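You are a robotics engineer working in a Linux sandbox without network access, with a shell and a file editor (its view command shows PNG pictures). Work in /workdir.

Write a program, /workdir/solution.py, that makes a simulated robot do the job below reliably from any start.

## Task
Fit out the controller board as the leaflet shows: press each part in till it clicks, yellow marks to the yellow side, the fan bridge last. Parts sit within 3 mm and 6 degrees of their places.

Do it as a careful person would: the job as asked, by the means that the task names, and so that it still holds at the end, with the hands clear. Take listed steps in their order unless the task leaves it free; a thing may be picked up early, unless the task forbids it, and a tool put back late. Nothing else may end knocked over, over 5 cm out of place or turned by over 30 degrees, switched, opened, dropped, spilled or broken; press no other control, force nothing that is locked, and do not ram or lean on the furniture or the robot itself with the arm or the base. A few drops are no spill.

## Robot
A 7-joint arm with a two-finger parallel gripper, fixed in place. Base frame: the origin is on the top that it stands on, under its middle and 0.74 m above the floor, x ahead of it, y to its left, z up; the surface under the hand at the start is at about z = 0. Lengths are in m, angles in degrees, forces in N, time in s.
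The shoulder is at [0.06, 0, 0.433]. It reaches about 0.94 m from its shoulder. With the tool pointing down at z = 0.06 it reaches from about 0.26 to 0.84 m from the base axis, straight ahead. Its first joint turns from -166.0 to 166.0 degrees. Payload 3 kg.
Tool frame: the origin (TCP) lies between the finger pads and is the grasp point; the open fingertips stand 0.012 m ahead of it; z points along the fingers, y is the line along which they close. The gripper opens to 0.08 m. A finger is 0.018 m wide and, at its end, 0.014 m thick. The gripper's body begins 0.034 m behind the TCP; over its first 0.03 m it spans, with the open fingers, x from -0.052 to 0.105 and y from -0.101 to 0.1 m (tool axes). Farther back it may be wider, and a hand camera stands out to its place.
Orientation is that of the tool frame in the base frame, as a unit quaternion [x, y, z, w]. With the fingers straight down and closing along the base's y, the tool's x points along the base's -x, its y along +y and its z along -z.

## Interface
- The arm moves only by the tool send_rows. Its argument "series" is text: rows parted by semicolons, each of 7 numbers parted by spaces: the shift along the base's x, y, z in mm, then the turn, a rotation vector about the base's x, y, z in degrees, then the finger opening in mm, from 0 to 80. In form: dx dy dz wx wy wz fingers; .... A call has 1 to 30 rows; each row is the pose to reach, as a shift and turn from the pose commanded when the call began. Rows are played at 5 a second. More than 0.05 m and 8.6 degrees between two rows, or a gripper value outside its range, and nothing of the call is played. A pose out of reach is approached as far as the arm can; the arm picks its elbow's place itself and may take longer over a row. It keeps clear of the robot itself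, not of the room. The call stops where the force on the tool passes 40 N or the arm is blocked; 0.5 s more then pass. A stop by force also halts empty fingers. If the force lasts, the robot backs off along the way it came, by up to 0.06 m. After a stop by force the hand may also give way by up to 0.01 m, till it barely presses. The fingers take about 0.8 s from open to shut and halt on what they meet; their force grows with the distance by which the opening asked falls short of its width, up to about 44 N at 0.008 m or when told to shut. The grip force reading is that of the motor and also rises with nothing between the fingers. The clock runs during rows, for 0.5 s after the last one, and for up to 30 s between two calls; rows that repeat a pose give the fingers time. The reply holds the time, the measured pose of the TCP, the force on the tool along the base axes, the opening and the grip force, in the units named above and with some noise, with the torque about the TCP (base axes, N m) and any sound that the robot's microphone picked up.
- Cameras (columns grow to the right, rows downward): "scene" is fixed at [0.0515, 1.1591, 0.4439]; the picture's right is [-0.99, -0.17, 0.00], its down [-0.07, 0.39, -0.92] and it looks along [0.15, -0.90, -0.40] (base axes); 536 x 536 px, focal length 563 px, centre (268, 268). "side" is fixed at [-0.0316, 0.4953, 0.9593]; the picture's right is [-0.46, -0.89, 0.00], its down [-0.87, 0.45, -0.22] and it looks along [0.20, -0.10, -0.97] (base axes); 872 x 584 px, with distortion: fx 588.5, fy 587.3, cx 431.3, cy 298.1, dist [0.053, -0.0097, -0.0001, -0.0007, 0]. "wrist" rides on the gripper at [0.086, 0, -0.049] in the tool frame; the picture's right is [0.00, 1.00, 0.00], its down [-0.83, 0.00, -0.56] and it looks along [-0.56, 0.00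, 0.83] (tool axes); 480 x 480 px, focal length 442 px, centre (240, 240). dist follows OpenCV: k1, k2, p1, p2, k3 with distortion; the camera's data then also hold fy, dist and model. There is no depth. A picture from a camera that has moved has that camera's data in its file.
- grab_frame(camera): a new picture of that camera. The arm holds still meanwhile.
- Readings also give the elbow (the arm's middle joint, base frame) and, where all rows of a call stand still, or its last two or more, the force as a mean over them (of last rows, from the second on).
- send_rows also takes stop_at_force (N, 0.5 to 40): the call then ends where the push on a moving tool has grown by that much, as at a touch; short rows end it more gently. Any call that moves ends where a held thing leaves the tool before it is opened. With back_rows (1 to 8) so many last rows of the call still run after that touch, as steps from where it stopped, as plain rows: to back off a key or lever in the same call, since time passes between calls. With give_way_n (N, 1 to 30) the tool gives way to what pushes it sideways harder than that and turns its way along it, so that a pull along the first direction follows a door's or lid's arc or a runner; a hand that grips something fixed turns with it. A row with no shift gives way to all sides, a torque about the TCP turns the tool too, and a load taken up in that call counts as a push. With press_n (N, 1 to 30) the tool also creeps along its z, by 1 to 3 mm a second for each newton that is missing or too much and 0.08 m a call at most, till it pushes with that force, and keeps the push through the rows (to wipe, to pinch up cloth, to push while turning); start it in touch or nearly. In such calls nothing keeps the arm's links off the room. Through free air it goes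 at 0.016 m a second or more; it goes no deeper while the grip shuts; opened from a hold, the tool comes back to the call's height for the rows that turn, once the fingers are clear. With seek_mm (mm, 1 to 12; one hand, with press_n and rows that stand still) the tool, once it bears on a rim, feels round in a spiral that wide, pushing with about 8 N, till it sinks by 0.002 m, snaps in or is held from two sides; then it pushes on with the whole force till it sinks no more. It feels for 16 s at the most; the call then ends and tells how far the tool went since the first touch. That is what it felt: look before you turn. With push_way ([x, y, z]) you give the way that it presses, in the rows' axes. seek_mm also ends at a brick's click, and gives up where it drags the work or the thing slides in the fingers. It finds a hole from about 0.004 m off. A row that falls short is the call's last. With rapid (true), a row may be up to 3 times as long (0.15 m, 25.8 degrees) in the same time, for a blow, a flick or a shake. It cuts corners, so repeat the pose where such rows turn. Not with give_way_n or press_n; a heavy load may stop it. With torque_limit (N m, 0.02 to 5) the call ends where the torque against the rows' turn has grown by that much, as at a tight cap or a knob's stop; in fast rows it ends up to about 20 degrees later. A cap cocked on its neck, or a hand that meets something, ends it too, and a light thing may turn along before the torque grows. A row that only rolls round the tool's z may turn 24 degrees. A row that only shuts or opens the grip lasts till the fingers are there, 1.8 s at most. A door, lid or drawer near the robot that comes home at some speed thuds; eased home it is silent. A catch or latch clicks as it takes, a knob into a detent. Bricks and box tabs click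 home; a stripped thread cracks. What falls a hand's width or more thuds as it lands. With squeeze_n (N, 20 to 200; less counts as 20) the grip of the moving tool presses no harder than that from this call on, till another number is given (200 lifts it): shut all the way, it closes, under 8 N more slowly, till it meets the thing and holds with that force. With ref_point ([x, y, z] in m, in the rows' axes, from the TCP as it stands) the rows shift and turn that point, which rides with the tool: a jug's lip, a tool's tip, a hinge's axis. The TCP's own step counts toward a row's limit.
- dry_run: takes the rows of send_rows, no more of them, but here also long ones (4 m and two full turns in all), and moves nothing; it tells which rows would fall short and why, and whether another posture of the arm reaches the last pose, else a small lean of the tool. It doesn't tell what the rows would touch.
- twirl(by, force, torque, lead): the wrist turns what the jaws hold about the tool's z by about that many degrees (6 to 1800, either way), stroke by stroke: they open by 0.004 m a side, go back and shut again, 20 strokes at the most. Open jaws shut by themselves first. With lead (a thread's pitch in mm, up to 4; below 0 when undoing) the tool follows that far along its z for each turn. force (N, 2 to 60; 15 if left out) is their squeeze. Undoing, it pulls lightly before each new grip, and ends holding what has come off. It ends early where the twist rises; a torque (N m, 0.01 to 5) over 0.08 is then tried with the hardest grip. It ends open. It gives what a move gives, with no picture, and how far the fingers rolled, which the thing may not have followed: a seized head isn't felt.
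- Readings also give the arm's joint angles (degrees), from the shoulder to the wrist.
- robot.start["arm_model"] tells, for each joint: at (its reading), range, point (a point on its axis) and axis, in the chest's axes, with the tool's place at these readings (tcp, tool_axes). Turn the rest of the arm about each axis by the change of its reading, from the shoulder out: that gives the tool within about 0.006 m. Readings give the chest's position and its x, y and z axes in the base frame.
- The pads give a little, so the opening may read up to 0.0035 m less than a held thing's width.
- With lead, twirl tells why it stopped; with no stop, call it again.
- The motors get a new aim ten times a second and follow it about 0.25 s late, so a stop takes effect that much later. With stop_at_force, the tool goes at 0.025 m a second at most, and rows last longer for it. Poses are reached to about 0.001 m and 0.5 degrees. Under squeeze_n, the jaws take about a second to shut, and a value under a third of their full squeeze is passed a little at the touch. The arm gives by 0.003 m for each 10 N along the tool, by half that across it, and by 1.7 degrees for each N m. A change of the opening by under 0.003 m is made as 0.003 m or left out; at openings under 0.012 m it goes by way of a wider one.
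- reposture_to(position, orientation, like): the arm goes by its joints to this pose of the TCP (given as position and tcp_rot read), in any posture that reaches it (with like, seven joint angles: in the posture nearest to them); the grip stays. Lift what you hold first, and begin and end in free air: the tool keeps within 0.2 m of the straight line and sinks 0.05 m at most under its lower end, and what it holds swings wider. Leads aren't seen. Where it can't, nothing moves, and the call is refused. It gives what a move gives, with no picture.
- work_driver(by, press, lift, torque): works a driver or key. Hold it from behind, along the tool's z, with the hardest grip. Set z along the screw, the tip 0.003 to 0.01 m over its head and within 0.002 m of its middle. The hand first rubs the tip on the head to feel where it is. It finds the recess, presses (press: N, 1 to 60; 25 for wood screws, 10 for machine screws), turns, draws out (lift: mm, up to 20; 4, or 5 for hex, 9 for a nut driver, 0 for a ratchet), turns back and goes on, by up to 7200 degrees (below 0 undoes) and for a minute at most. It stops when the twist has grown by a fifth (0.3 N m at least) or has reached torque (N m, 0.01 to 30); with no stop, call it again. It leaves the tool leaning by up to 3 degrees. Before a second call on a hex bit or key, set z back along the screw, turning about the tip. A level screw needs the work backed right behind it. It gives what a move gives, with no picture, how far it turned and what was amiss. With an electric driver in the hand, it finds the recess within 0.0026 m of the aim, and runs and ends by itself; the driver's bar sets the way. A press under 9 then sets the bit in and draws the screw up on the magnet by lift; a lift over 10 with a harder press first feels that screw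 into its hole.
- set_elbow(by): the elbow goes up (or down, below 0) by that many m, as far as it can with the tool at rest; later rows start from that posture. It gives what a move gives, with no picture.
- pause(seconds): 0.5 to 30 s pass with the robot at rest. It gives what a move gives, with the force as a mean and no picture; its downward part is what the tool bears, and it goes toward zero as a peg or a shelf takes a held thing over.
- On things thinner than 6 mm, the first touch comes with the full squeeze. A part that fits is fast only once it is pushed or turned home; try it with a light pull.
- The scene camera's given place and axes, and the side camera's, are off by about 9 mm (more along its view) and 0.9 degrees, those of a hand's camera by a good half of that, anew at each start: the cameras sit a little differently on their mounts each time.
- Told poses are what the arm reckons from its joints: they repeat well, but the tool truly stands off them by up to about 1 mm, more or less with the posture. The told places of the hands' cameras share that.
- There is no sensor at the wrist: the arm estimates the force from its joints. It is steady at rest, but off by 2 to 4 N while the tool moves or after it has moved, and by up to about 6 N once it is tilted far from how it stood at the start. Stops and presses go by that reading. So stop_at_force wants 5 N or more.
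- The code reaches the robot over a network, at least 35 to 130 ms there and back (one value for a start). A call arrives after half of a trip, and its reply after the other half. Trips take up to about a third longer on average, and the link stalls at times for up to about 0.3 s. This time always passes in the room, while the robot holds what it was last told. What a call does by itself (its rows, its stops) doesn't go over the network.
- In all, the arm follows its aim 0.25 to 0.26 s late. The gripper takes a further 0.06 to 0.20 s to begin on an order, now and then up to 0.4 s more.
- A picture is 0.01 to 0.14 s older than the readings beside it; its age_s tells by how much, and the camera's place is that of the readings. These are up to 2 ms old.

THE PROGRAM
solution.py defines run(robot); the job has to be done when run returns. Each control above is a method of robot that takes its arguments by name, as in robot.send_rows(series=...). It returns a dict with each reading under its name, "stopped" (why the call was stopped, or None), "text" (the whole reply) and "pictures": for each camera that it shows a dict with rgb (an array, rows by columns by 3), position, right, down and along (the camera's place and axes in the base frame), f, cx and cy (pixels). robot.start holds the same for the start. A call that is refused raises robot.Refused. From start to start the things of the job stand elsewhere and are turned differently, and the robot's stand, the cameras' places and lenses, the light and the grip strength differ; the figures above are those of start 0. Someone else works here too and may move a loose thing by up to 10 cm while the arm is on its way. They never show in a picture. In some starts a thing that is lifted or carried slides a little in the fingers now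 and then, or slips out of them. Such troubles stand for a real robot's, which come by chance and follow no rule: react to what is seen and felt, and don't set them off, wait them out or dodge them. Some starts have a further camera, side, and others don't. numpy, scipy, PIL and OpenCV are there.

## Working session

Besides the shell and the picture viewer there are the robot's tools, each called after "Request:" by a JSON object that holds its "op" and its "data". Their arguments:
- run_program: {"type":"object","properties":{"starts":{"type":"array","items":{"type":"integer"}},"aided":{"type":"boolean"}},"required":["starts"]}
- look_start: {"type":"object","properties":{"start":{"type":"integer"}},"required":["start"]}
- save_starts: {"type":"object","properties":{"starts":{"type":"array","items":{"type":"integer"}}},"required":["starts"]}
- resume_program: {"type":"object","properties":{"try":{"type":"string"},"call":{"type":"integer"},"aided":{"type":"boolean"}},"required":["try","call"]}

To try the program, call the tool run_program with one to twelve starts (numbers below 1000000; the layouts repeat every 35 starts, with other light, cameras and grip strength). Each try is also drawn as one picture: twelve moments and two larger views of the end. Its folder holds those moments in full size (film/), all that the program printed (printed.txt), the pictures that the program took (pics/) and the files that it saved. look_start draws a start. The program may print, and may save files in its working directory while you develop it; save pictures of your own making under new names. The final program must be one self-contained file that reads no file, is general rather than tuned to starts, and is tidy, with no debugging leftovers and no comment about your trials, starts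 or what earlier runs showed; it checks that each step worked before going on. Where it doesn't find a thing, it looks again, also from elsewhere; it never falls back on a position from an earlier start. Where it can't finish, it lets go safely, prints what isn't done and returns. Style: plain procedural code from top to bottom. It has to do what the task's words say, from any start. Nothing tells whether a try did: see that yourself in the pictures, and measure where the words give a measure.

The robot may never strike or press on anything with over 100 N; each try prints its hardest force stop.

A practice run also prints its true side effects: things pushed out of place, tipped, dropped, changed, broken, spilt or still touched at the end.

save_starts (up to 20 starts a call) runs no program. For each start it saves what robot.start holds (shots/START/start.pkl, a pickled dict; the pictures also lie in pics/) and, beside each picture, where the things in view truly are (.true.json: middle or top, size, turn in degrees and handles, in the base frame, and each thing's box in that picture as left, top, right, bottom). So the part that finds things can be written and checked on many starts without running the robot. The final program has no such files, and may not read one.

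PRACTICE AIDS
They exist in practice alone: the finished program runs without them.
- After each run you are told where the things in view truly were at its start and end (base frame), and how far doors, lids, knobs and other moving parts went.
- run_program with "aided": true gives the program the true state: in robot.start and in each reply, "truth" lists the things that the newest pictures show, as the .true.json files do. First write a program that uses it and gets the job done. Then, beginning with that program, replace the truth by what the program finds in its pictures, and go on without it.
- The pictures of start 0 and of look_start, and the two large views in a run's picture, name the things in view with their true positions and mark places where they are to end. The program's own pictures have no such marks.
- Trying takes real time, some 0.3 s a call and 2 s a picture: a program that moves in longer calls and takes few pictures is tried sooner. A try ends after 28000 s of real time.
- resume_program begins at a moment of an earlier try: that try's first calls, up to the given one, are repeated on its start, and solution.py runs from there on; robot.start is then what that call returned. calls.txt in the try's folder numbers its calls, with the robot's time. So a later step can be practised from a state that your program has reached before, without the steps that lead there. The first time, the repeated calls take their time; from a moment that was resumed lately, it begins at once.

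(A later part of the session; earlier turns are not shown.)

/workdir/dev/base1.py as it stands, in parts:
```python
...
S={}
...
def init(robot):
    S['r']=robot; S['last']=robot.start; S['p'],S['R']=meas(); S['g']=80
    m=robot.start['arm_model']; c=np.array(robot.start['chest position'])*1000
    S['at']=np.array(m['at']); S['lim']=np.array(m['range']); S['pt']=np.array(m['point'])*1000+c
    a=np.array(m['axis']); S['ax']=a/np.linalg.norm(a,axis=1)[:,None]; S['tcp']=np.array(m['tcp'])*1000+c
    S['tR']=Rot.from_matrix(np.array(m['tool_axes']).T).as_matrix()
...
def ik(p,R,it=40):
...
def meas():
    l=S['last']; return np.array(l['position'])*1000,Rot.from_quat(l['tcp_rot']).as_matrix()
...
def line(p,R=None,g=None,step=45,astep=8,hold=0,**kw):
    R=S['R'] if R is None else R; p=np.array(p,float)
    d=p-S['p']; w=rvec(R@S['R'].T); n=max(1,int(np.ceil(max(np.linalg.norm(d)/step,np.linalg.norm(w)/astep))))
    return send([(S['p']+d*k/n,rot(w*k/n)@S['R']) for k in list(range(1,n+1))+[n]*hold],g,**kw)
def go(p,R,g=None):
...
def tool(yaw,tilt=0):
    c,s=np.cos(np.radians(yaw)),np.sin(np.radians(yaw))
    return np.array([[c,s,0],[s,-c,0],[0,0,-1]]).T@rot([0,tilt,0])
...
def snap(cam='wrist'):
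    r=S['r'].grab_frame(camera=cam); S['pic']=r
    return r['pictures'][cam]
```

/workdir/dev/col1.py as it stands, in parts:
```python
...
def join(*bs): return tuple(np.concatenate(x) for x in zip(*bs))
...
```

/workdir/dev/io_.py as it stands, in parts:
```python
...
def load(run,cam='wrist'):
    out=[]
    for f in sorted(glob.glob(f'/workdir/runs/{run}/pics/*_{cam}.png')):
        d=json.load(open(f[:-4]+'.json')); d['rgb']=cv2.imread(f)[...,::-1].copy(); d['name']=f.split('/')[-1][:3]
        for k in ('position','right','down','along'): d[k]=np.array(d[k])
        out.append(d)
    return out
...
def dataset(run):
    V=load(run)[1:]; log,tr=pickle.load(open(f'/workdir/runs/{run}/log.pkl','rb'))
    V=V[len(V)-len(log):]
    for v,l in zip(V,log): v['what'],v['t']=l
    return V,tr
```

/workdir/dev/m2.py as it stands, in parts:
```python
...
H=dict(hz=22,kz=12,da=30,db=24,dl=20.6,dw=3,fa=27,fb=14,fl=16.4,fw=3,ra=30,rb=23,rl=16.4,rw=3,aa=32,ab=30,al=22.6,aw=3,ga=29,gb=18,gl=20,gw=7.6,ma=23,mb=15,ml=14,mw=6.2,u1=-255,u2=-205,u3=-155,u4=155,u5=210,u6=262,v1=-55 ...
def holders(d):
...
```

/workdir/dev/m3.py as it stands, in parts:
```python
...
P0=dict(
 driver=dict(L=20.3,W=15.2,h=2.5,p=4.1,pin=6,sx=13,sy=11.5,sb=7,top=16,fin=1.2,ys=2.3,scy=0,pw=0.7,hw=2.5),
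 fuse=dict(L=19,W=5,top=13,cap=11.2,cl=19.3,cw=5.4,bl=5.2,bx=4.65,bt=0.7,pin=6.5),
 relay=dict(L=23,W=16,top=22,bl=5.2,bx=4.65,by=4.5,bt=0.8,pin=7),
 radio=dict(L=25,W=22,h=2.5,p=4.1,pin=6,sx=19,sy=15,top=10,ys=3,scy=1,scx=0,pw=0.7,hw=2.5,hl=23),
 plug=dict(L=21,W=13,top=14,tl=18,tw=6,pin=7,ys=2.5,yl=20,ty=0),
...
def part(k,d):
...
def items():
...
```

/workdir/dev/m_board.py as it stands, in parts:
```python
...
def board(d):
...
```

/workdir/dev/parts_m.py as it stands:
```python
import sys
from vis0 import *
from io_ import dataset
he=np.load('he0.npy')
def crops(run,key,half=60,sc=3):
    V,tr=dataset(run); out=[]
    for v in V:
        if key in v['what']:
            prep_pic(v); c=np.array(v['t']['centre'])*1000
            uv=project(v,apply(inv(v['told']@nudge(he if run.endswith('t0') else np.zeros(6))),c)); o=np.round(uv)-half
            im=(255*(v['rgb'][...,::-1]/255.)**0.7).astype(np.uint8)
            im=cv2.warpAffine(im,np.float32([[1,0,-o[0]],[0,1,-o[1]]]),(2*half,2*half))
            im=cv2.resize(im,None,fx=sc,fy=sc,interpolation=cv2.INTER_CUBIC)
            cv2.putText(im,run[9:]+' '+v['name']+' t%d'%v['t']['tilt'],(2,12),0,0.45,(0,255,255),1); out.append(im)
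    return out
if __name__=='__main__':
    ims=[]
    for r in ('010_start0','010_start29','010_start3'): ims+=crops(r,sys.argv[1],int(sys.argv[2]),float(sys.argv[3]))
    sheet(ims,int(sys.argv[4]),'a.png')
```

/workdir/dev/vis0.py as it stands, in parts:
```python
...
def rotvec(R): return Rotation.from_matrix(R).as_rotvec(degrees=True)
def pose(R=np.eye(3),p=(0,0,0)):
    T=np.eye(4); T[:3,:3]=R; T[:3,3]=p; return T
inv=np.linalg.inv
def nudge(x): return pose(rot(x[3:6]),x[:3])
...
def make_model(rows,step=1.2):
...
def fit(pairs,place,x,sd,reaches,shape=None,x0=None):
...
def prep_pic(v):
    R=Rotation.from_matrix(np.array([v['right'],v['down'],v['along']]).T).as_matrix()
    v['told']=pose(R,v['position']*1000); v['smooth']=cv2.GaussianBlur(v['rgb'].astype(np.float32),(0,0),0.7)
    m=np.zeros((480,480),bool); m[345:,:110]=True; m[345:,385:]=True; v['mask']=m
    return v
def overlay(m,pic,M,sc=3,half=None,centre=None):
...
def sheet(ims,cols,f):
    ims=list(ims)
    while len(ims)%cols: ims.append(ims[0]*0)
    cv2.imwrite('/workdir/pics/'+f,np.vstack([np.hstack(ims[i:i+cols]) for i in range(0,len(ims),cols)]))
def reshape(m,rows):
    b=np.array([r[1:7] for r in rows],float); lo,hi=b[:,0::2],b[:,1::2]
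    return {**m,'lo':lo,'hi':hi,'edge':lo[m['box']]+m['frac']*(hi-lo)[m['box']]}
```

```bash
cd /workdir/dev; cat > m5.py <<'E'
from m2 import *
from m3 import *
H.update(db=24.2,dw=2.5,fw=2.5,rw=2.5,ab=30.6,aw=2.5,mb=15.4,ma=23.2,hz=21.8)
mb=make_model(board(D)+holders(H),2.0); cal=pickle.load(open('cal.pkl','rb'))
for run in cal:
    VV,tr=dataset(run); V=[prep_pic(v) for v in VV if v['what'] in('board','holder','survey')]
    he,B=cal[run]; x=np.r_[he,np.zeros(6)]
    if run=='010_start29': x[:6]+=[0,0,-5.6,.2,.2,0]
    x,q,s=fit([(mb,v) for v in V],lambda x:[inv(v['told']@nudge(x[:6]))@B@nudge(x[6:]) for v in V],x,[9,9,9,1,1,1,2,2,2,.3,.3,1],[4,3,2,2,1.5,1,1])
    cal[run]=(x[:6],B@nudge(x[6:])); print(run,x[:6],cal[run][1][:3,3],rotvec(cal[run][1][:3,:3]),q)
pickle.dump(cal,open('cal.pkl','wb'))
I=items(); Ts=pickle.load(open('poses.pkl','rb')); ims=[]; dims={}
for k in P0:
    idx=[i for i,it in enumerate(I) if it[2]==k]; keys=list(P0[k]); nk=len(keys); m=make_model(part(k,P0[k]))
    for i in idx:
        run,t,_,vs=I[i]; best=(0,); c=(m['lo'].min(0)+m['hi'].max(0))/2
        for T in [Ts[i]]+[pose(Ts[i][:3,:3],np.array(t['centre'])*1000)@nudge([0,0,0,0,0,a])@pose(p=-c) for a in ((0,180) if k=='plug' and 0 else (0,))]:
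            x,q,_=fit([(m,v) for v in vs],lambda x:[inv(v['cam'])@T@nudge(x) for v in vs],np.zeros(6),[2,2,2,8,8,8],[4,3,2,1.5,1])
            if q>best[0]: best=q,T@nudge(x)
        Ts[i]=best[1]
        if k=='plug' and Ts[i][2,1]<-.9: Ts[i]=Ts[i]@nudge([0,0,0,0,0,180])
    idx=[i for i in idx if I[i][1]['tilt'] not in (62,64)]
    pairs=[(m,v) for i in idx for v in I[i][3]]
    place=lambda x:[inv(v['cam'])@Ts[i]@nudge(x[nk+6*j:nk+6*j+6]) for j,i in enumerate(idx) for v in I[i][3]]
    def shape(x,ms):
        rows=part(k,dict(zip(keys,x))); return [make_model(rows) if ms is True else reshape(ms[0],rows)]*len(pairs)
    x=np.r_[[P0[k][a] for a in keys],np.zeros(6*len(idx))]
    x,q,s=fit(pairs,place,x,[0.5]*nk+[1,1,1,3,3,3]*len(idx),[3,2.5,2,2,1.5,1,1],shape)
    dims[k]={a:round(float(b),2) for a,b in zip(keys,x)}; print(k,round(q,2),dims[k],flush=True); m=shape(x,True)[0]
    for j,i in enumerate(idx): Ts[i]=Ts[i]@nudge(x[nk+6*j:nk+6*j+6])
    for i in (idx*2)[:4]: v=I[i][3][-1 if len(ims)%2 else 0]; ims.append(overlay(m,v,inv(v['cam'])@Ts[i],2,65))
pickle.dump(Ts,open('poses2.pkl','wb')); sheet(ims,6,'a.png')
E
time python3 m5.py
```

```text
010_start0 [-3.45  4.07 -6.67 -0.25  0.24 -0.23] [240.77 369.31   0.11] [  0.02  -0.13 -90.02] 0.40590745795663297
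010_start29 [  1.88  -0.92 -10.15  -0.     0.03   0.48] [ 304.1  -430.9     0.51] [  0.09   0.09 134.95] 0.28850679991037337
010_start3 [ 0.45  0.73  0.87  0.25 -0.27 -0.21] [502.9  162.82  -0.18] [  -0.01    0.05 -135.02] 0.37906394641312186
driver 0.28 {'L': 20.08, 'W': 15.34, 'h': 2.46, 'p': 4.08, 'pin': 6.0, 'sx': 13.99, 'sy': 11.19, 'sb': 6.8, 'top': 15.99, 'fin': 1.25, 'ys': 2.35, 'scy': 0.32, 'pw': 0.25, 'hw': 2.5}
fuse 0.37 {'L': 18.67, 'W': 4.14, 'top': 12.6, 'cap': 10.77, 'cl': 18.73, 'cw': 5.42, 'bl': 5.33, 'bx': 4.62, 'bt': 0.22, 'pin': 6.65}
relay 0.27 {'L': 22.79, 'W': 15.31, 'top': 21.85, 'bl': 4.87, 'bx': 4.82, 'by': 4.53, 'bt': 0.27, 'pin': 7.29}
radio 0.25 {'L': 24.75, 'W': 21.81, 'h': 2.85, 'p': 4.42, 'pin': 6.0, 'sx': 19.62, 'sy': 15.48, 'top': 9.74, 'ys': 3.11, 'scy': 1.02, 'scx': 0.01, 'pw': 0.68, 'hw': 2.86, 'hl': 22.96}
plug 0.26 {'L': 20.61, 'W': 13.13, 'top': 13.81, 'tl': 17.7, 'tw': 5.68, 'pin': 6.76, 'ys': 2.69, 'yl': 20.07, 'ty': -0.13}
memory 0.2 {'L': 16.13, 'W': 7.64, 'top': 26.65, 'tl': 12.05, 'tw': 4.36, 'pin': 7.82, 'ys': 2.72, 'yl': 11.98, 'yz': 17.13}
real	0m51.177s
user	0m37.943s
sys	0m1.594s
```

View /workdir/pics/a.png

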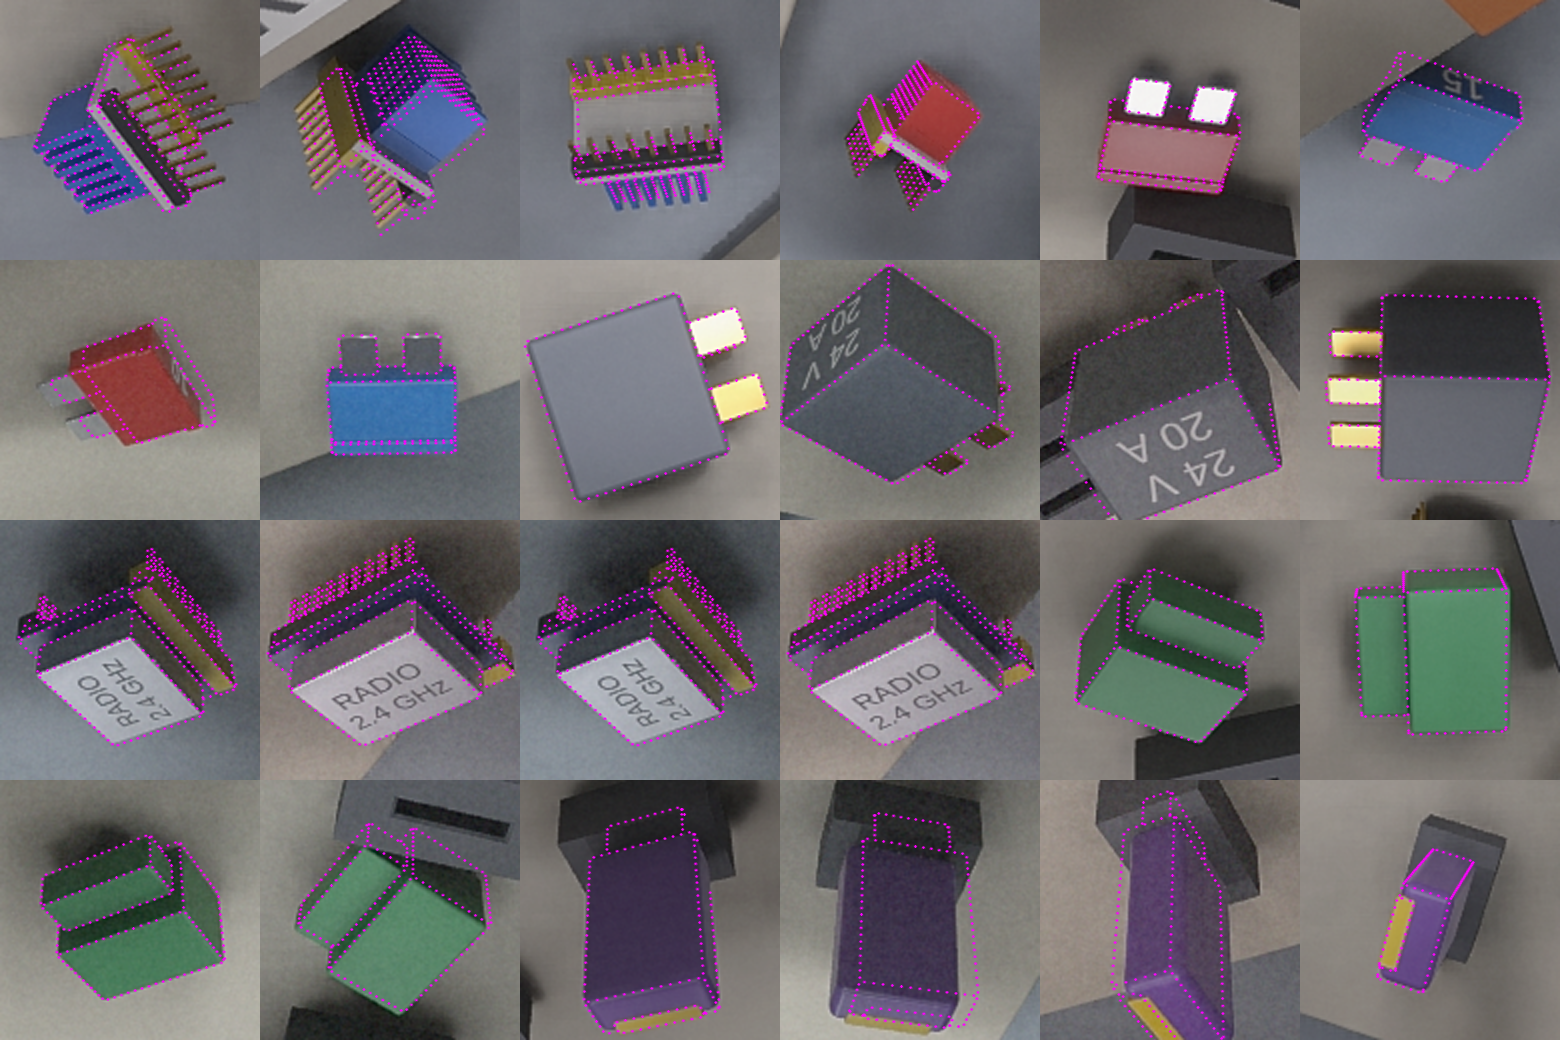

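```bash
cd /workdir; python3 -c "
import cv2,numpy as np
f='runs/011_start2/pics/'
g=lambda n,y:cv2.resize((255*(cv2.imread(f+n+'_wrist.png')[y:y+240,120:360]/255.)**0.5).astype(np.uint8),(480,480),interpolation=cv2.INTER_CUBIC)
cv2.imwrite('pics/a.png',np.vstack([np.hstack([g('038',240),g('048',240),g('052',60)]),np.hstack([g('011',240),g('023',240),g('026',60)])]))"
```

```text
(no output)
```

View /workdir/pics/a.png

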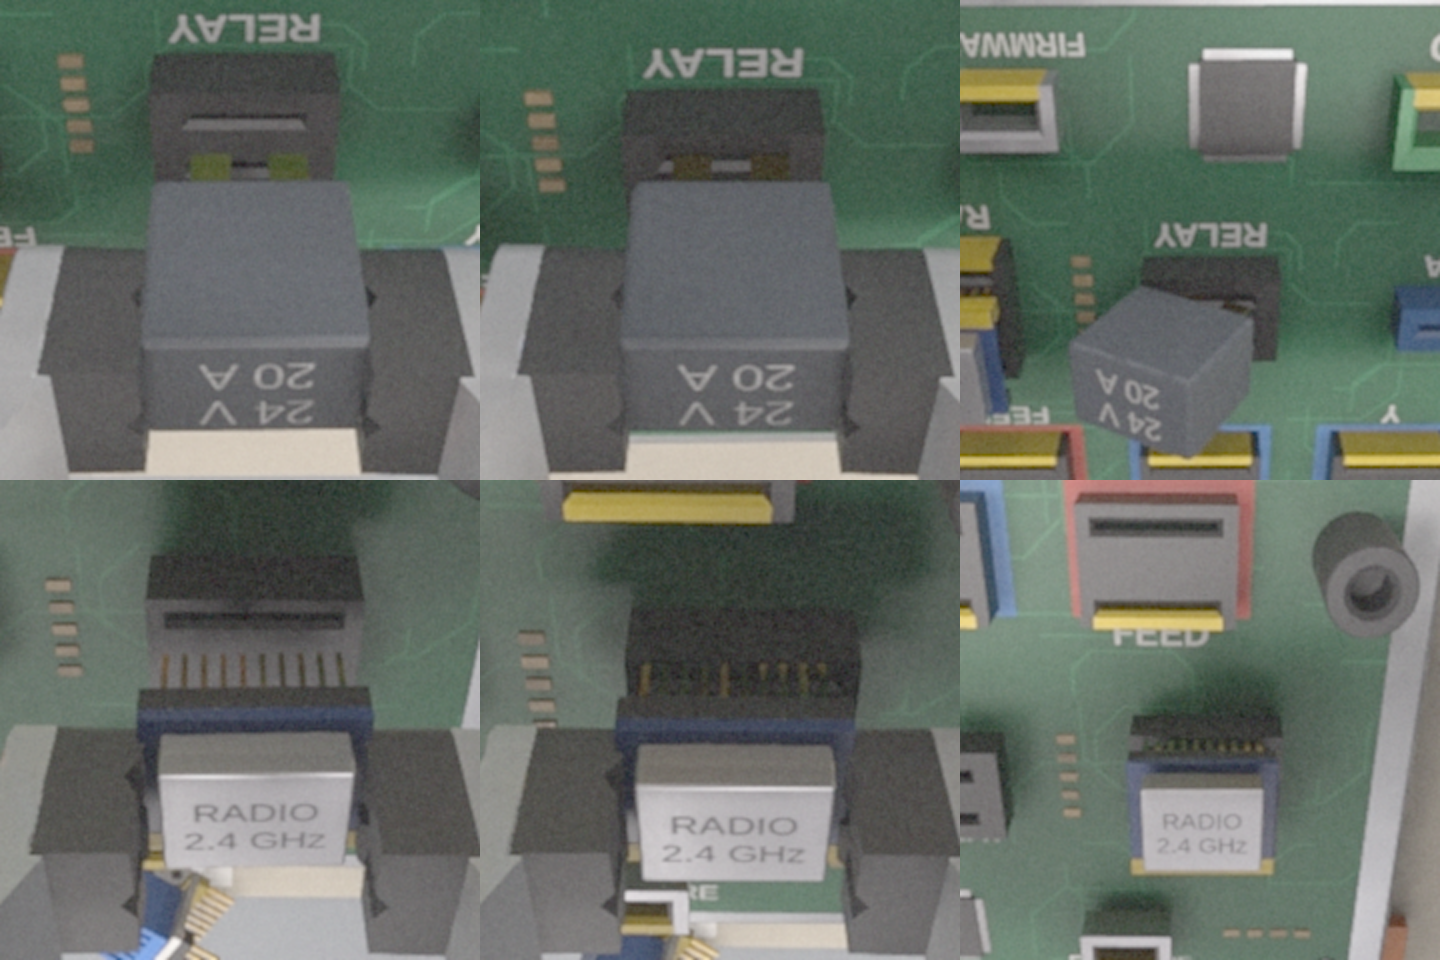

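```bash
cd /workdir/dev; cat > pm3.py <<'E'
from parts_m import *
ims=[]
for r in ('010_start0','010_start29','010_start3'):
    V,tr=dataset(r)
    ims+=[cv2.resize((255*(v['rgb'][...,::-1]/255.)**0.8).astype(np.uint8),(400,400),interpolation=cv2.INTER_AREA) for v in V if v['what']=='survey']
    ims+=[cv2.resize((255*(v['rgb'][...,::-1]/255.)**0.8).astype(np.uint8),(400,400),interpolation=cv2.INTER_AREA) for v in V if 'bridge' in v['what']][:1]
sheet(ims,4,'a.png')
ims=[]
for r in ('010_start0','010_start29'):
    V,tr=dataset(r)
    ims+=[(255*(v['rgb'][...,::-1]/255.)**0.7).astype(np.uint8) for v in V if 'bridge' in v['what']]
sheet(ims,3,'b.png')
import json
for n in (0,1,7,21): print([t for t in json.load(open(f'../shots/{n}/pics/000_side.true.json'))['things'] if 'size' not in t])
E
python3 pm3.py
```

```text
[]
[]
[]
[]
```

View /workdir/pics/a.png

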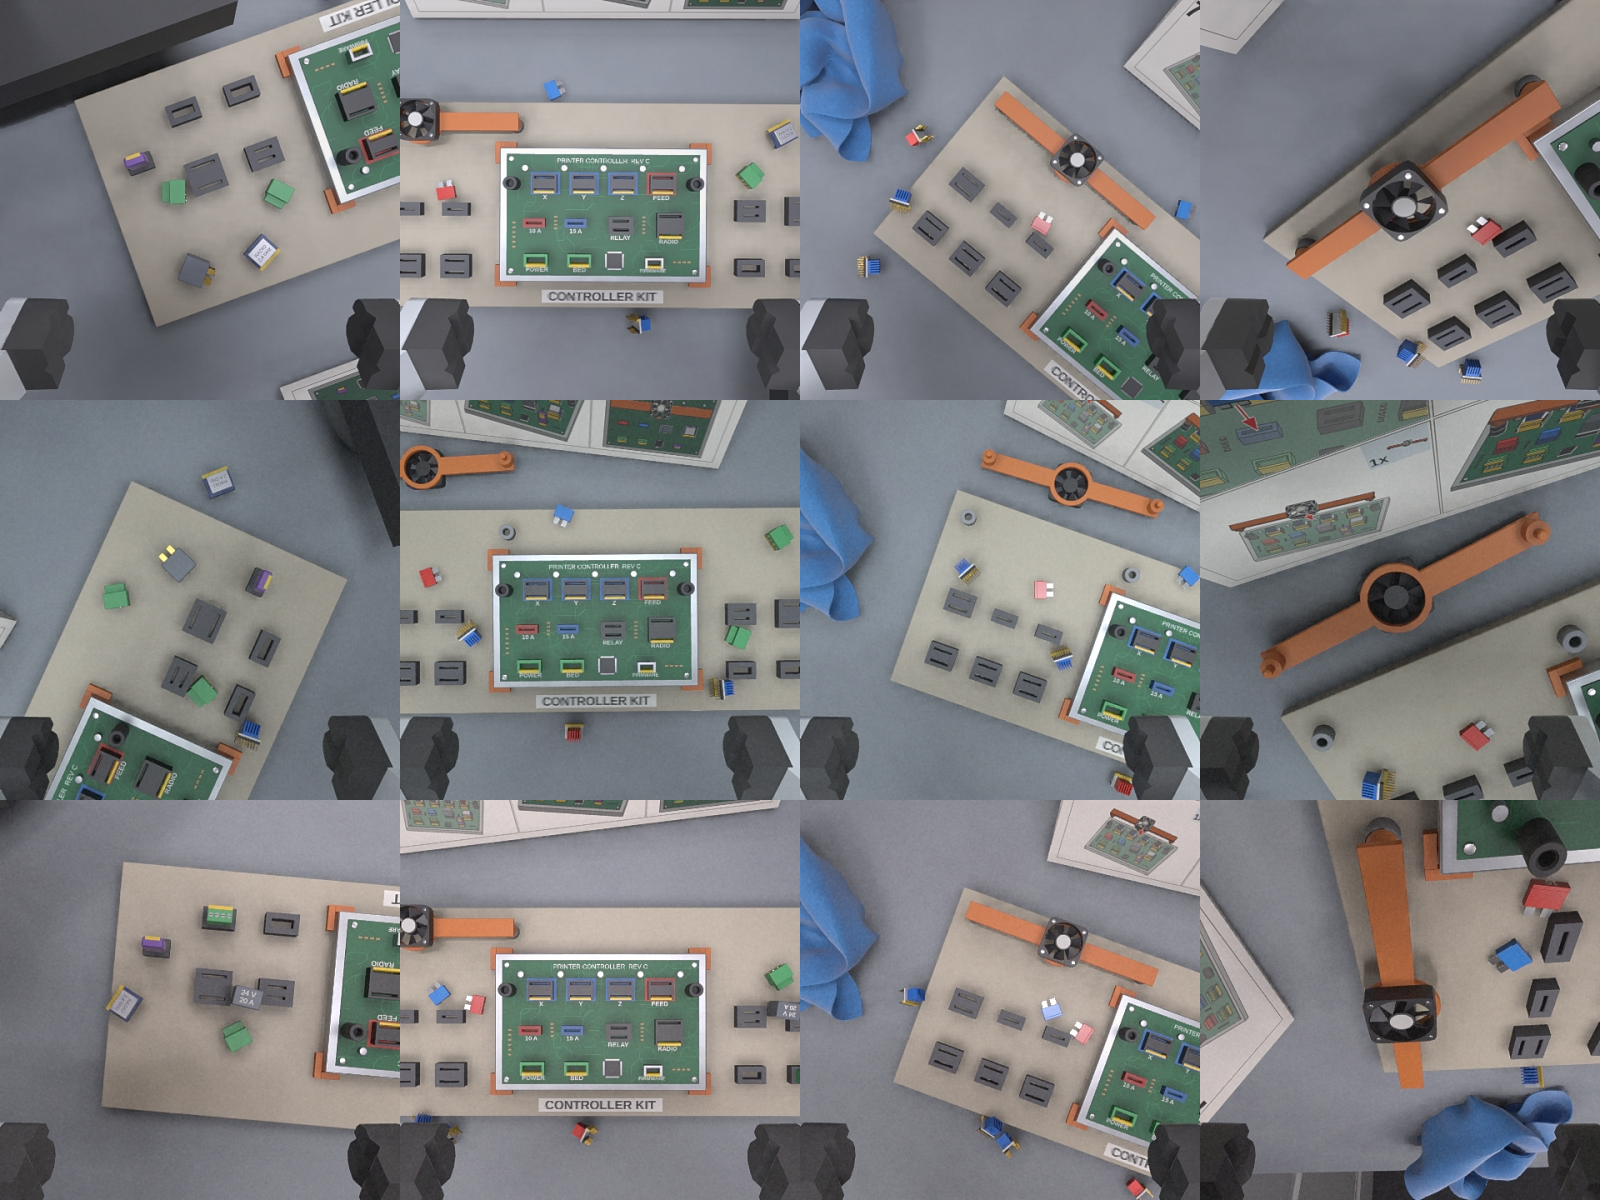

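View /workdir/pics/b.png

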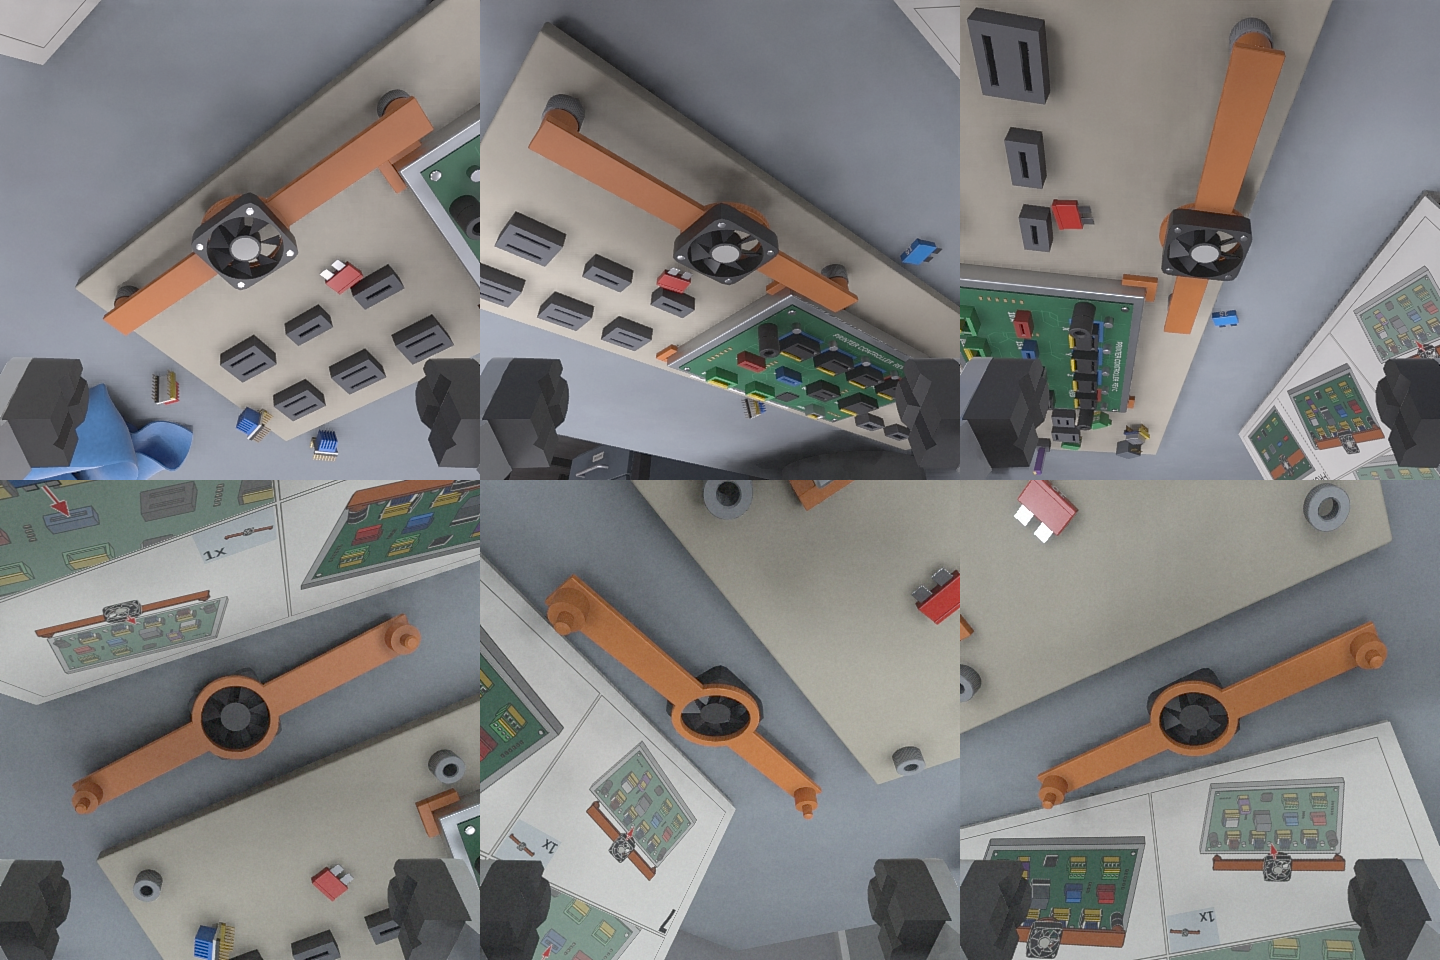

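```bash
cd /workdir/dev; cat > e6.py <<'E'
def run(robot):
    init(robot); import builtins
    out=[]
    for tilt in (-35,-40,-46,-54,-62):
        go([0,620,130],tool(270,tilt),0); line([0,620,90]); r=line([0,620,8],step=3,stop_at_force=6); out.append((tilt,meas()[0],r['torque'])); line([0,620,130])
        if tilt==-46: snap('side')
    for tilt in (50,54,57):
        go([0,660,130],tool(90,tilt),0); line([0,660,40]); r=line([0,660,8],step=2,stop_at_force=6); out.append((tilt,meas()[0],r['torque'])); line([0,660,130])
    print('\n'*30)
    for o in out: print(*o)
E
cat base1.py e6.py > ../solution.py
```

```text
(no output)
```

Request:
{"op": "run_program", "data": {"starts": [0], "aided": true}}

```text
start 0: the program ran to its end; ended at 62 s after 26 calls; force stops 2, the hardest at 40 N; side effects: none; picture: runs/012_start0/film.png
truly, at the start (base frame, m): blue stepper driver middle [0.187, 0.666, 0.019], turned 113.0 degrees; blue stepper driver middle [0.123, 0.331, 0.01], turned -85.0 degrees; blue stepper driver middle [0.109, 0.651, 0.007], turned 40.0 degrees; red stepper driver middle [0.251, 0.698, 0.01], turned 162.0 degrees; red blade fuse middle [0.265, 0.538, 0.015], turned -80.0 degrees; blue blade fuse middle [0.377, 0.424, 0.003], turned -156.0 degrees; grey relay middle [0.323, 0.124, 0.02], turned -41.0 degrees; silver radio module middle [0.326, 0.183, 0.02], turned 118.0 degrees; green terminal plug middle [0.283, 0.214, 0.019], turned -137.0 degrees; green terminal plug middle [0.249, 0.128, 0.019], turned 162.0 degrees; purple memory stick middle [0.215, 0.108, 0.031], turned -90.0 degrees; orange fan bridge middle [0.334, 0.555, 0.03], turned -90.0 degrees; leaflet middle [0.549, 0.368, 0.133], turned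 -90.0 degrees; controller board middle [0.24, 0.37, 0.029], turned -90.0 degrees; controller kit board middle [0.25, 0.37, 0.011], turned -90.0 degrees
truly, at the end (base frame, m): blue stepper driver middle [0.187, 0.666, 0.019], turned 113.0 degrees; blue stepper driver middle [0.123, 0.331, 0.01], turned -85.0 degrees; blue stepper driver middle [0.109, 0.651, 0.007], turned 40.0 degrees; red stepper driver middle [0.251, 0.698, 0.01], turned 162.0 degrees; red blade fuse middle [0.265, 0.538, 0.015], turned -80.0 degrees; blue blade fuse middle [0.377, 0.424, 0.003], turned -156.0 degrees; grey relay middle [0.323, 0.124, 0.02], turned -41.0 degrees; silver radio module middle [0.326, 0.183, 0.02], turned 118.0 degrees; green terminal plug middle [0.283, 0.214, 0.019], turned -137.0 degrees; green terminal plug middle [0.249, 0.128, 0.019], turned 162.0 degrees; purple memory stick middle [0.215, 0.108, 0.031], turned -90.0 degrees; orange fan bridge middle [0.334, 0.555, 0.03], turned -90.0 degrees; blue cloth middle [0.263, 0.815, 0.023], its own corners [[0.187, 0.839, 0.001], [0.194, 0.726, 0.007], [0.341, 0.849, 0.001], [0.248, 0.876, 0.018]], 21% lying open; controller board middle [0.24, 0.37, 0.029], turned -90.0 degrees; controller kit board middle [0.25, 0.37, 0.011], turned -90.0 degrees
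ked; the commanded pose now lies on the row's line, as far along as the tool got [3.4, -3.7, -0.4] 0.0 0.0 ['stops so far: 1, the hardest at 40 N', "stopped in row 28: the force on the tool changed by as much as was asked; the commanded pose now lies on the row's line, as far along as the tool got"]
no ik [  0. 620. 130.]
n=28 dt=6.1 t+6.1 [  0.1 620.1  15.2] [0.1 0.1 7.2] [0. 0. 0.] stopped in row 28: the force on the tool passed its limit at 40 N (the readings are from after the stop); the commanded pose is now the measured one [0.7, -2.6, -2.1] 0.0 0.0 ['stops so far: 2, the hardest at 40 N', 'stopped in row 28: the force on the tool passed its limit at 40 N (the readings are from after the stop); the commanded pose is now the measured one']
no ik [  0. 660. 130.]
n=16 dt=3.3 t+3.4 [ -0.1 660.3  15. ] [-0.1  0.3  7. ] [0. 0. 0.] stopped in row 14: the force on the tool changed by as much as was asked; the commanded pose now lies on the row's line, as far along as the tool got [1.1, -3.9, -0.2] 0.0 0.2 ['stops so far: 2, the hardest at 40 N', "stopped in row 14: the force on the tool changed by as much as was asked; the commanded pose now lies on the row's line, as far along as the tool got"]
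no ik [  0. 660. 130.]
n=16 dt=3.7 t+3.5 [  0.5 660.2  15. ] [0.5 0.2 7. ] [0. 0. 0.] stopped in row 15: the force on the tool changed by as much as was asked; the commanded pose now lies on the row's line, as far along as the tool got [0.6, -3.6, -0.6] 0.0 0.0 ['stops so far: 2, the hardest at 40 N', "stopped in row 15: the force on the tool changed by as much as was asked; the commanded pose now lies on the row's line, as far along as the tool got"]
no ik [  0. 660. 130.]
n=16 dt=3.8 t+3.6 [ -0.8 659.3  14.9] [-0.8 -0.7  6.9] [0. 0. 0.] stopped in row 15: the force on the tool changed by as much as was asked; the commanded pose now lies on the row's line, as far along as the tool got [-0.1, -3.8, -0.4] 0.0 0.0 ['stops so far: 2, the hardest at 40 N', "stopped in row 15: the force on the tool changed by as much as was asked; the commanded pose now lies on the row's line, as far along as the tool got"]































-35 [  0.8 620.4  15.1] [0.33, 0.06, 0.2]
-40 [ -0.1 619.4  15. ] [0.41, 0.1, 0.35]
-46 [ -0.3 619.6  15.2] [0.25, 0.06, 0.21]
-54 [  0.7 620.2  14.8] [0.37, 0.24, 0.39]
-62 [  0.1 620.1  15.2] [0.42, 0.05, 0.25]
50 [ -0.1 660.3  15. ] [0.43, 0.09, 0.23]
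54 [  0.5 660.2  15. ] [0.43, 0.01, 0.29]
57 [ -0.8 659.3  14.9] [0.34, 0.04, 0.12]
```

```bash
cd /workdir; cut -c1-150 runs/012_start0/printed.txt | head -12; cd dev; cat > t2.py <<'E'
import pickle,types
exec(open('base1.py').read())
st=pickle.load(open('../shots/0/start.pkl','rb')); init(types.SimpleNamespace(start=st)); print(S['lim'].T)
for tilt in (-40,-30,50,60):
  print('tilt',tilt,' yaw-az 0..345')
  for r in (250,300,400,500,600,700,800):
    R=np.array([tool(y,tilt) for y in range(0,360,15)]); q,ok=ik(np.tile([r+60,0,30.],(24,1)),R); print(r,''.join('#' if o else '.' for o in ok),np.round(abs(q[ok,2]).max()) if ok.any() else '')
E
python3 t2.py
```

```text
n=28 dt=7.6 t+5.9 [  0.8 620.4  15.1] [0.8 0.4 7.1] [-0.2   0.03  0.18] stopped in row 27: the force on the tool passed its limit at 40 N (the reading
no ik [  0. 620. 130.]
n=28 dt=6.7 t+6.1 [ -0.1 619.4  15. ] [-0.1 -0.6  7. ] [ 0.02  0.02 -0.08] stopped in row 28: the force on the tool changed by as much as was asked; t
no ik [  0. 620. 130.]
n=28 dt=6.6 t+6.1 [ -0.3 619.6  15.2] [-0.3 -0.4  7.2] [0. 0. 0.] stopped in row 28: the force on the tool changed by as much as was asked; the comman
no ik [  0. 620. 130.]
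n=28 dt=6.1 t+6.0 [  0.7 620.2  14.8] [0.7 0.2 6.8] [0. 0. 0.] stopped in row 28: the force on the tool changed by as much as was asked; the commanded
no ik [  0. 620. 130.]
n=28 dt=6.1 t+6.1 [  0.1 620.1  15.2] [0.1 0.1 7.2] [0. 0. 0.] stopped in row 28: the force on the tool passed its limit at 40 N (the readings are fro
no ik [  0. 660. 130.]
n=16 dt=3.3 t+3.4 [ -0.1 660.3  15. ] [-0.1  0.3  7. ] [0. 0. 0.] stopped in row 14: the force on the tool changed by as much as was asked; the comman
no ik [  0. 660. 130.]
[[-164.  -99. -164.    6. -164.  -33. -209.]
 [ 164.   99.  164.  174.  164.  179.  119.]]
tilt -40  yaw-az 0..345
250 #########.......######## 37.0
300 #########.......######## 41.0
400 #########.......######## 46.0
500 ##########.....######### 50.0
600 ###########...########## 56.0
700 .....###############.... 46.0
800 ........#########....... 20.0
tilt -30  yaw-az 0..345
250 ########.........####### 36.0
300 #########.......######## 34.0
400 #########.......######## 39.0
500 ##########.....######### 42.0
600 ######################## 45.0
700 .....################... 32.0
800 ........#########....... 6.0
tilt 50  yaw-az 0..345
250 ...###################.. 22.0
300 ....##################.. 52.0
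400 ....##################.. 51.0
500 ....##################.. 45.0
600 ...########...########.. 50.0
700 ..#.####.........######. 34.0
800 ##..#...............#### 44.0
tilt 60  yaw-az 0..345
250 ...####################. 24.0
300 ...###################.. 29.0
400 ....##################.. 39.0
500 ....##################.. 48.0
600 ....#####.......#####.#. 54.0
700 ..#.###...........#####. 30.0
800 ....#...............###. 8.0
```

```bash
cd /workdir/dev; cat > e6.py <<'E'
def run(robot):
    init(robot); import io,contextlib
    out=[]
    with contextlib.redirect_stdout(io.StringIO()):
      for tilt,z,yaw in ((-40,36,0),(-45,42,0),(-52,52,0),(-60,65,0),(54,24,180),(57,27,180)):
        a=go([-10,570,120],tool(yaw,tilt),0); line([-10,570,z]); r=line([-10,570,8],step=1,stop_at_force=6); out.append((tilt,a is not None,meas()[0],r['torque'],r['stopped'] and r['stopped'][:60])); line([-10,570,120])
    for o in out: print(*o)
E
cat base1.py e6.py > ../solution.py
```

```text
(no output)
```

Request:
{"op": "run_program", "data": {"starts": [0], "aided": true}}

```text
start 0: the program ran to its end; ended at 46 s after 26 calls; force stops 0; side effects: none; picture: runs/013_start0/film.png
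truly, at the start (base frame, m): blue stepper driver middle [0.187, 0.666, 0.019], turned 113.0 degrees; blue stepper driver middle [0.123, 0.331, 0.01], turned -85.0 degrees; blue stepper driver middle [0.109, 0.651, 0.007], turned 40.0 degrees; red stepper driver middle [0.251, 0.698, 0.01], turned 162.0 degrees; red blade fuse middle [0.265, 0.538, 0.015], turned -80.0 degrees; blue blade fuse middle [0.377, 0.424, 0.003], turned -156.0 degrees; grey relay middle [0.323, 0.124, 0.02], turned -41.0 degrees; silver radio module middle [0.326, 0.183, 0.02], turned 118.0 degrees; green terminal plug middle [0.283, 0.214, 0.019], turned -137.0 degrees; green terminal plug middle [0.249, 0.128, 0.019], turned 162.0 degrees; purple memory stick middle [0.215, 0.108, 0.031], turned -90.0 degrees; orange fan bridge middle [0.334, 0.555, 0.03], turned -90.0 degrees; leaflet middle [0.549, 0.368, 0.133], turned -90.0 degrees; controller board middle [0.24, 0.37, 0.029], turned -90.0 degrees; controller kit board middle [0.25, 0.37, 0.011], turned -90.0 degrees
truly, at the end (base frame, m): blue stepper driver middle [0.187, 0.666, 0.019], turned 113.0 degrees; blue stepper driver middle [0.123, 0.331, 0.01], turned -85.0 degrees; blue stepper driver middle [0.109, 0.651, 0.007], turned 40.0 degrees; red stepper driver middle [0.251, 0.698, 0.01], turned 162.0 degrees; red blade fuse middle [0.265, 0.538, 0.015], turned -80.0 degrees; blue blade fuse middle [0.377, 0.424, 0.003], turned -156.0 degrees; grey relay middle [0.323, 0.124, 0.02], turned -41.0 degrees; silver radio module middle [0.326, 0.183, 0.02], turned 118.0 degrees; green terminal plug middle [0.283, 0.214, 0.019], turned -137.0 degrees; green terminal plug middle [0.249, 0.128, 0.019], turned 162.0 degrees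; purple memory stick middle [0.215, 0.108, 0.031], turned -90.0 degrees; orange fan bridge middle [0.334, 0.555, 0.03], turned -90.0 degrees; controller board middle [0.24, 0.37, 0.029], turned -90.0 degrees; controller kit board middle [0.25, 0.37, 0.011], turned -90.0 degrees; blue cloth middle [0.263, 0.815, 0.023], its own corners [[0.187, 0.839, 0.001], [0.194, 0.726, 0.007], [0.341, 0.849, 0.001], [0.248, 0.876, 0.018]], 21% lying open
-40 True [ -9.9 570.3  23. ] [0.4, -0.01, -0.02] stopped in row 16: the force on the tool changed by as much 
-45 True [ -9.3 570.   33.3] [0.47, 0.02, -0.09] stopped in row 11: the force on the tool changed by as much 
-52 True [-10.8 569.3  45.3] [0.39, -0.04, 0.03] stopped in row 9: the force on the tool changed by as much a
-60 True [ -9.8 570.2  59.3] [0.47, -0.12, 0.02] stopped in row 8: the force on the tool changed by as much a
54 True [-10.  570.3  14.6] [0.49, 0.18, -0.06] stopped in row 12: the force on the tool changed by as much 
57 True [-10.4 570.4  19.6] [0.37, 0.12, 0.1] stopped in row 11: the force on the tool changed by as much
```

```bash
cd /workdir; python3 -c "
import cv2,numpy as np,json,pickle
out=[]
for n in (0,1,7,21,3,29):
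  st=pickle.load(open(f'shots/{n}/start.pkl','rb')); p=st['pictures']['scene']
  from scipy.spatial.transform import Rotation as R
  Rt=R.from_quat(st['tcp_rot']).as_matrix(); t=np.array(st['position'])
  pr=lambda P:(lambda q:q[:2]/q[2]*p['f']+268)(np.array([p['right'],p['down'],p['along']])@(t+Rt@np.array(P)/1000-p['position']))
  c=pr([20,0,-80]); im=cv2.warpAffine(p['rgb'][...,::-1].copy(),np.float32([[2.5,0,225-2.5*c[0]],[0,2.5,225-2.5*c[1]]]),(450,450),flags=cv2.INTER_CUBIC)
  for P in ([99,50,-53],[99,-50,-53],[0,102,-34],[0,-102,-34],[0,0,0],[-52,20,-46],[-52,-20,-46]): cv2.circle(im,tuple(((pr(P)-c)*2.5+225).astype(int)),3,(255,0,255),-1)
  out.append(im); print(n,st['position'],st['joint angles'])
cv2.imwrite('pics/a.png',np.vstack([np.hstack(out[:3]),np.hstack(out[3:])]))"
```

```text
0 [0.3592, 0.2908, 0.307] [42.3, -10.7, 1.9, 151.4, 0.5, 39.3, 43.8]
1 [0.3012, 0.3803, 0.3387] [56.1, -9.0, 1.6, 143.9, 0.4, 45.1, 57.4]
7 [-0.0068, -0.4353, 0.3573] [-97.6, -12.6, -1.1, 144.5, -0.3, 48.1, -98.5]
21 [0.3919, -0.3352, 0.3534] [-44.7, -7.0, -0.5, 139.1, -0.1, 47.9, -45.2]
3 [0.4436, 0.0759, 0.3196] [9.1, -16.9, 2.2, 155.4, 1.0, 41.5, 10.5]
29 [0.4283, -0.2777, 0.2553] [-37.1, 3.1, 0.1, 144.9, -0.3, 32.0, -37.1]
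```

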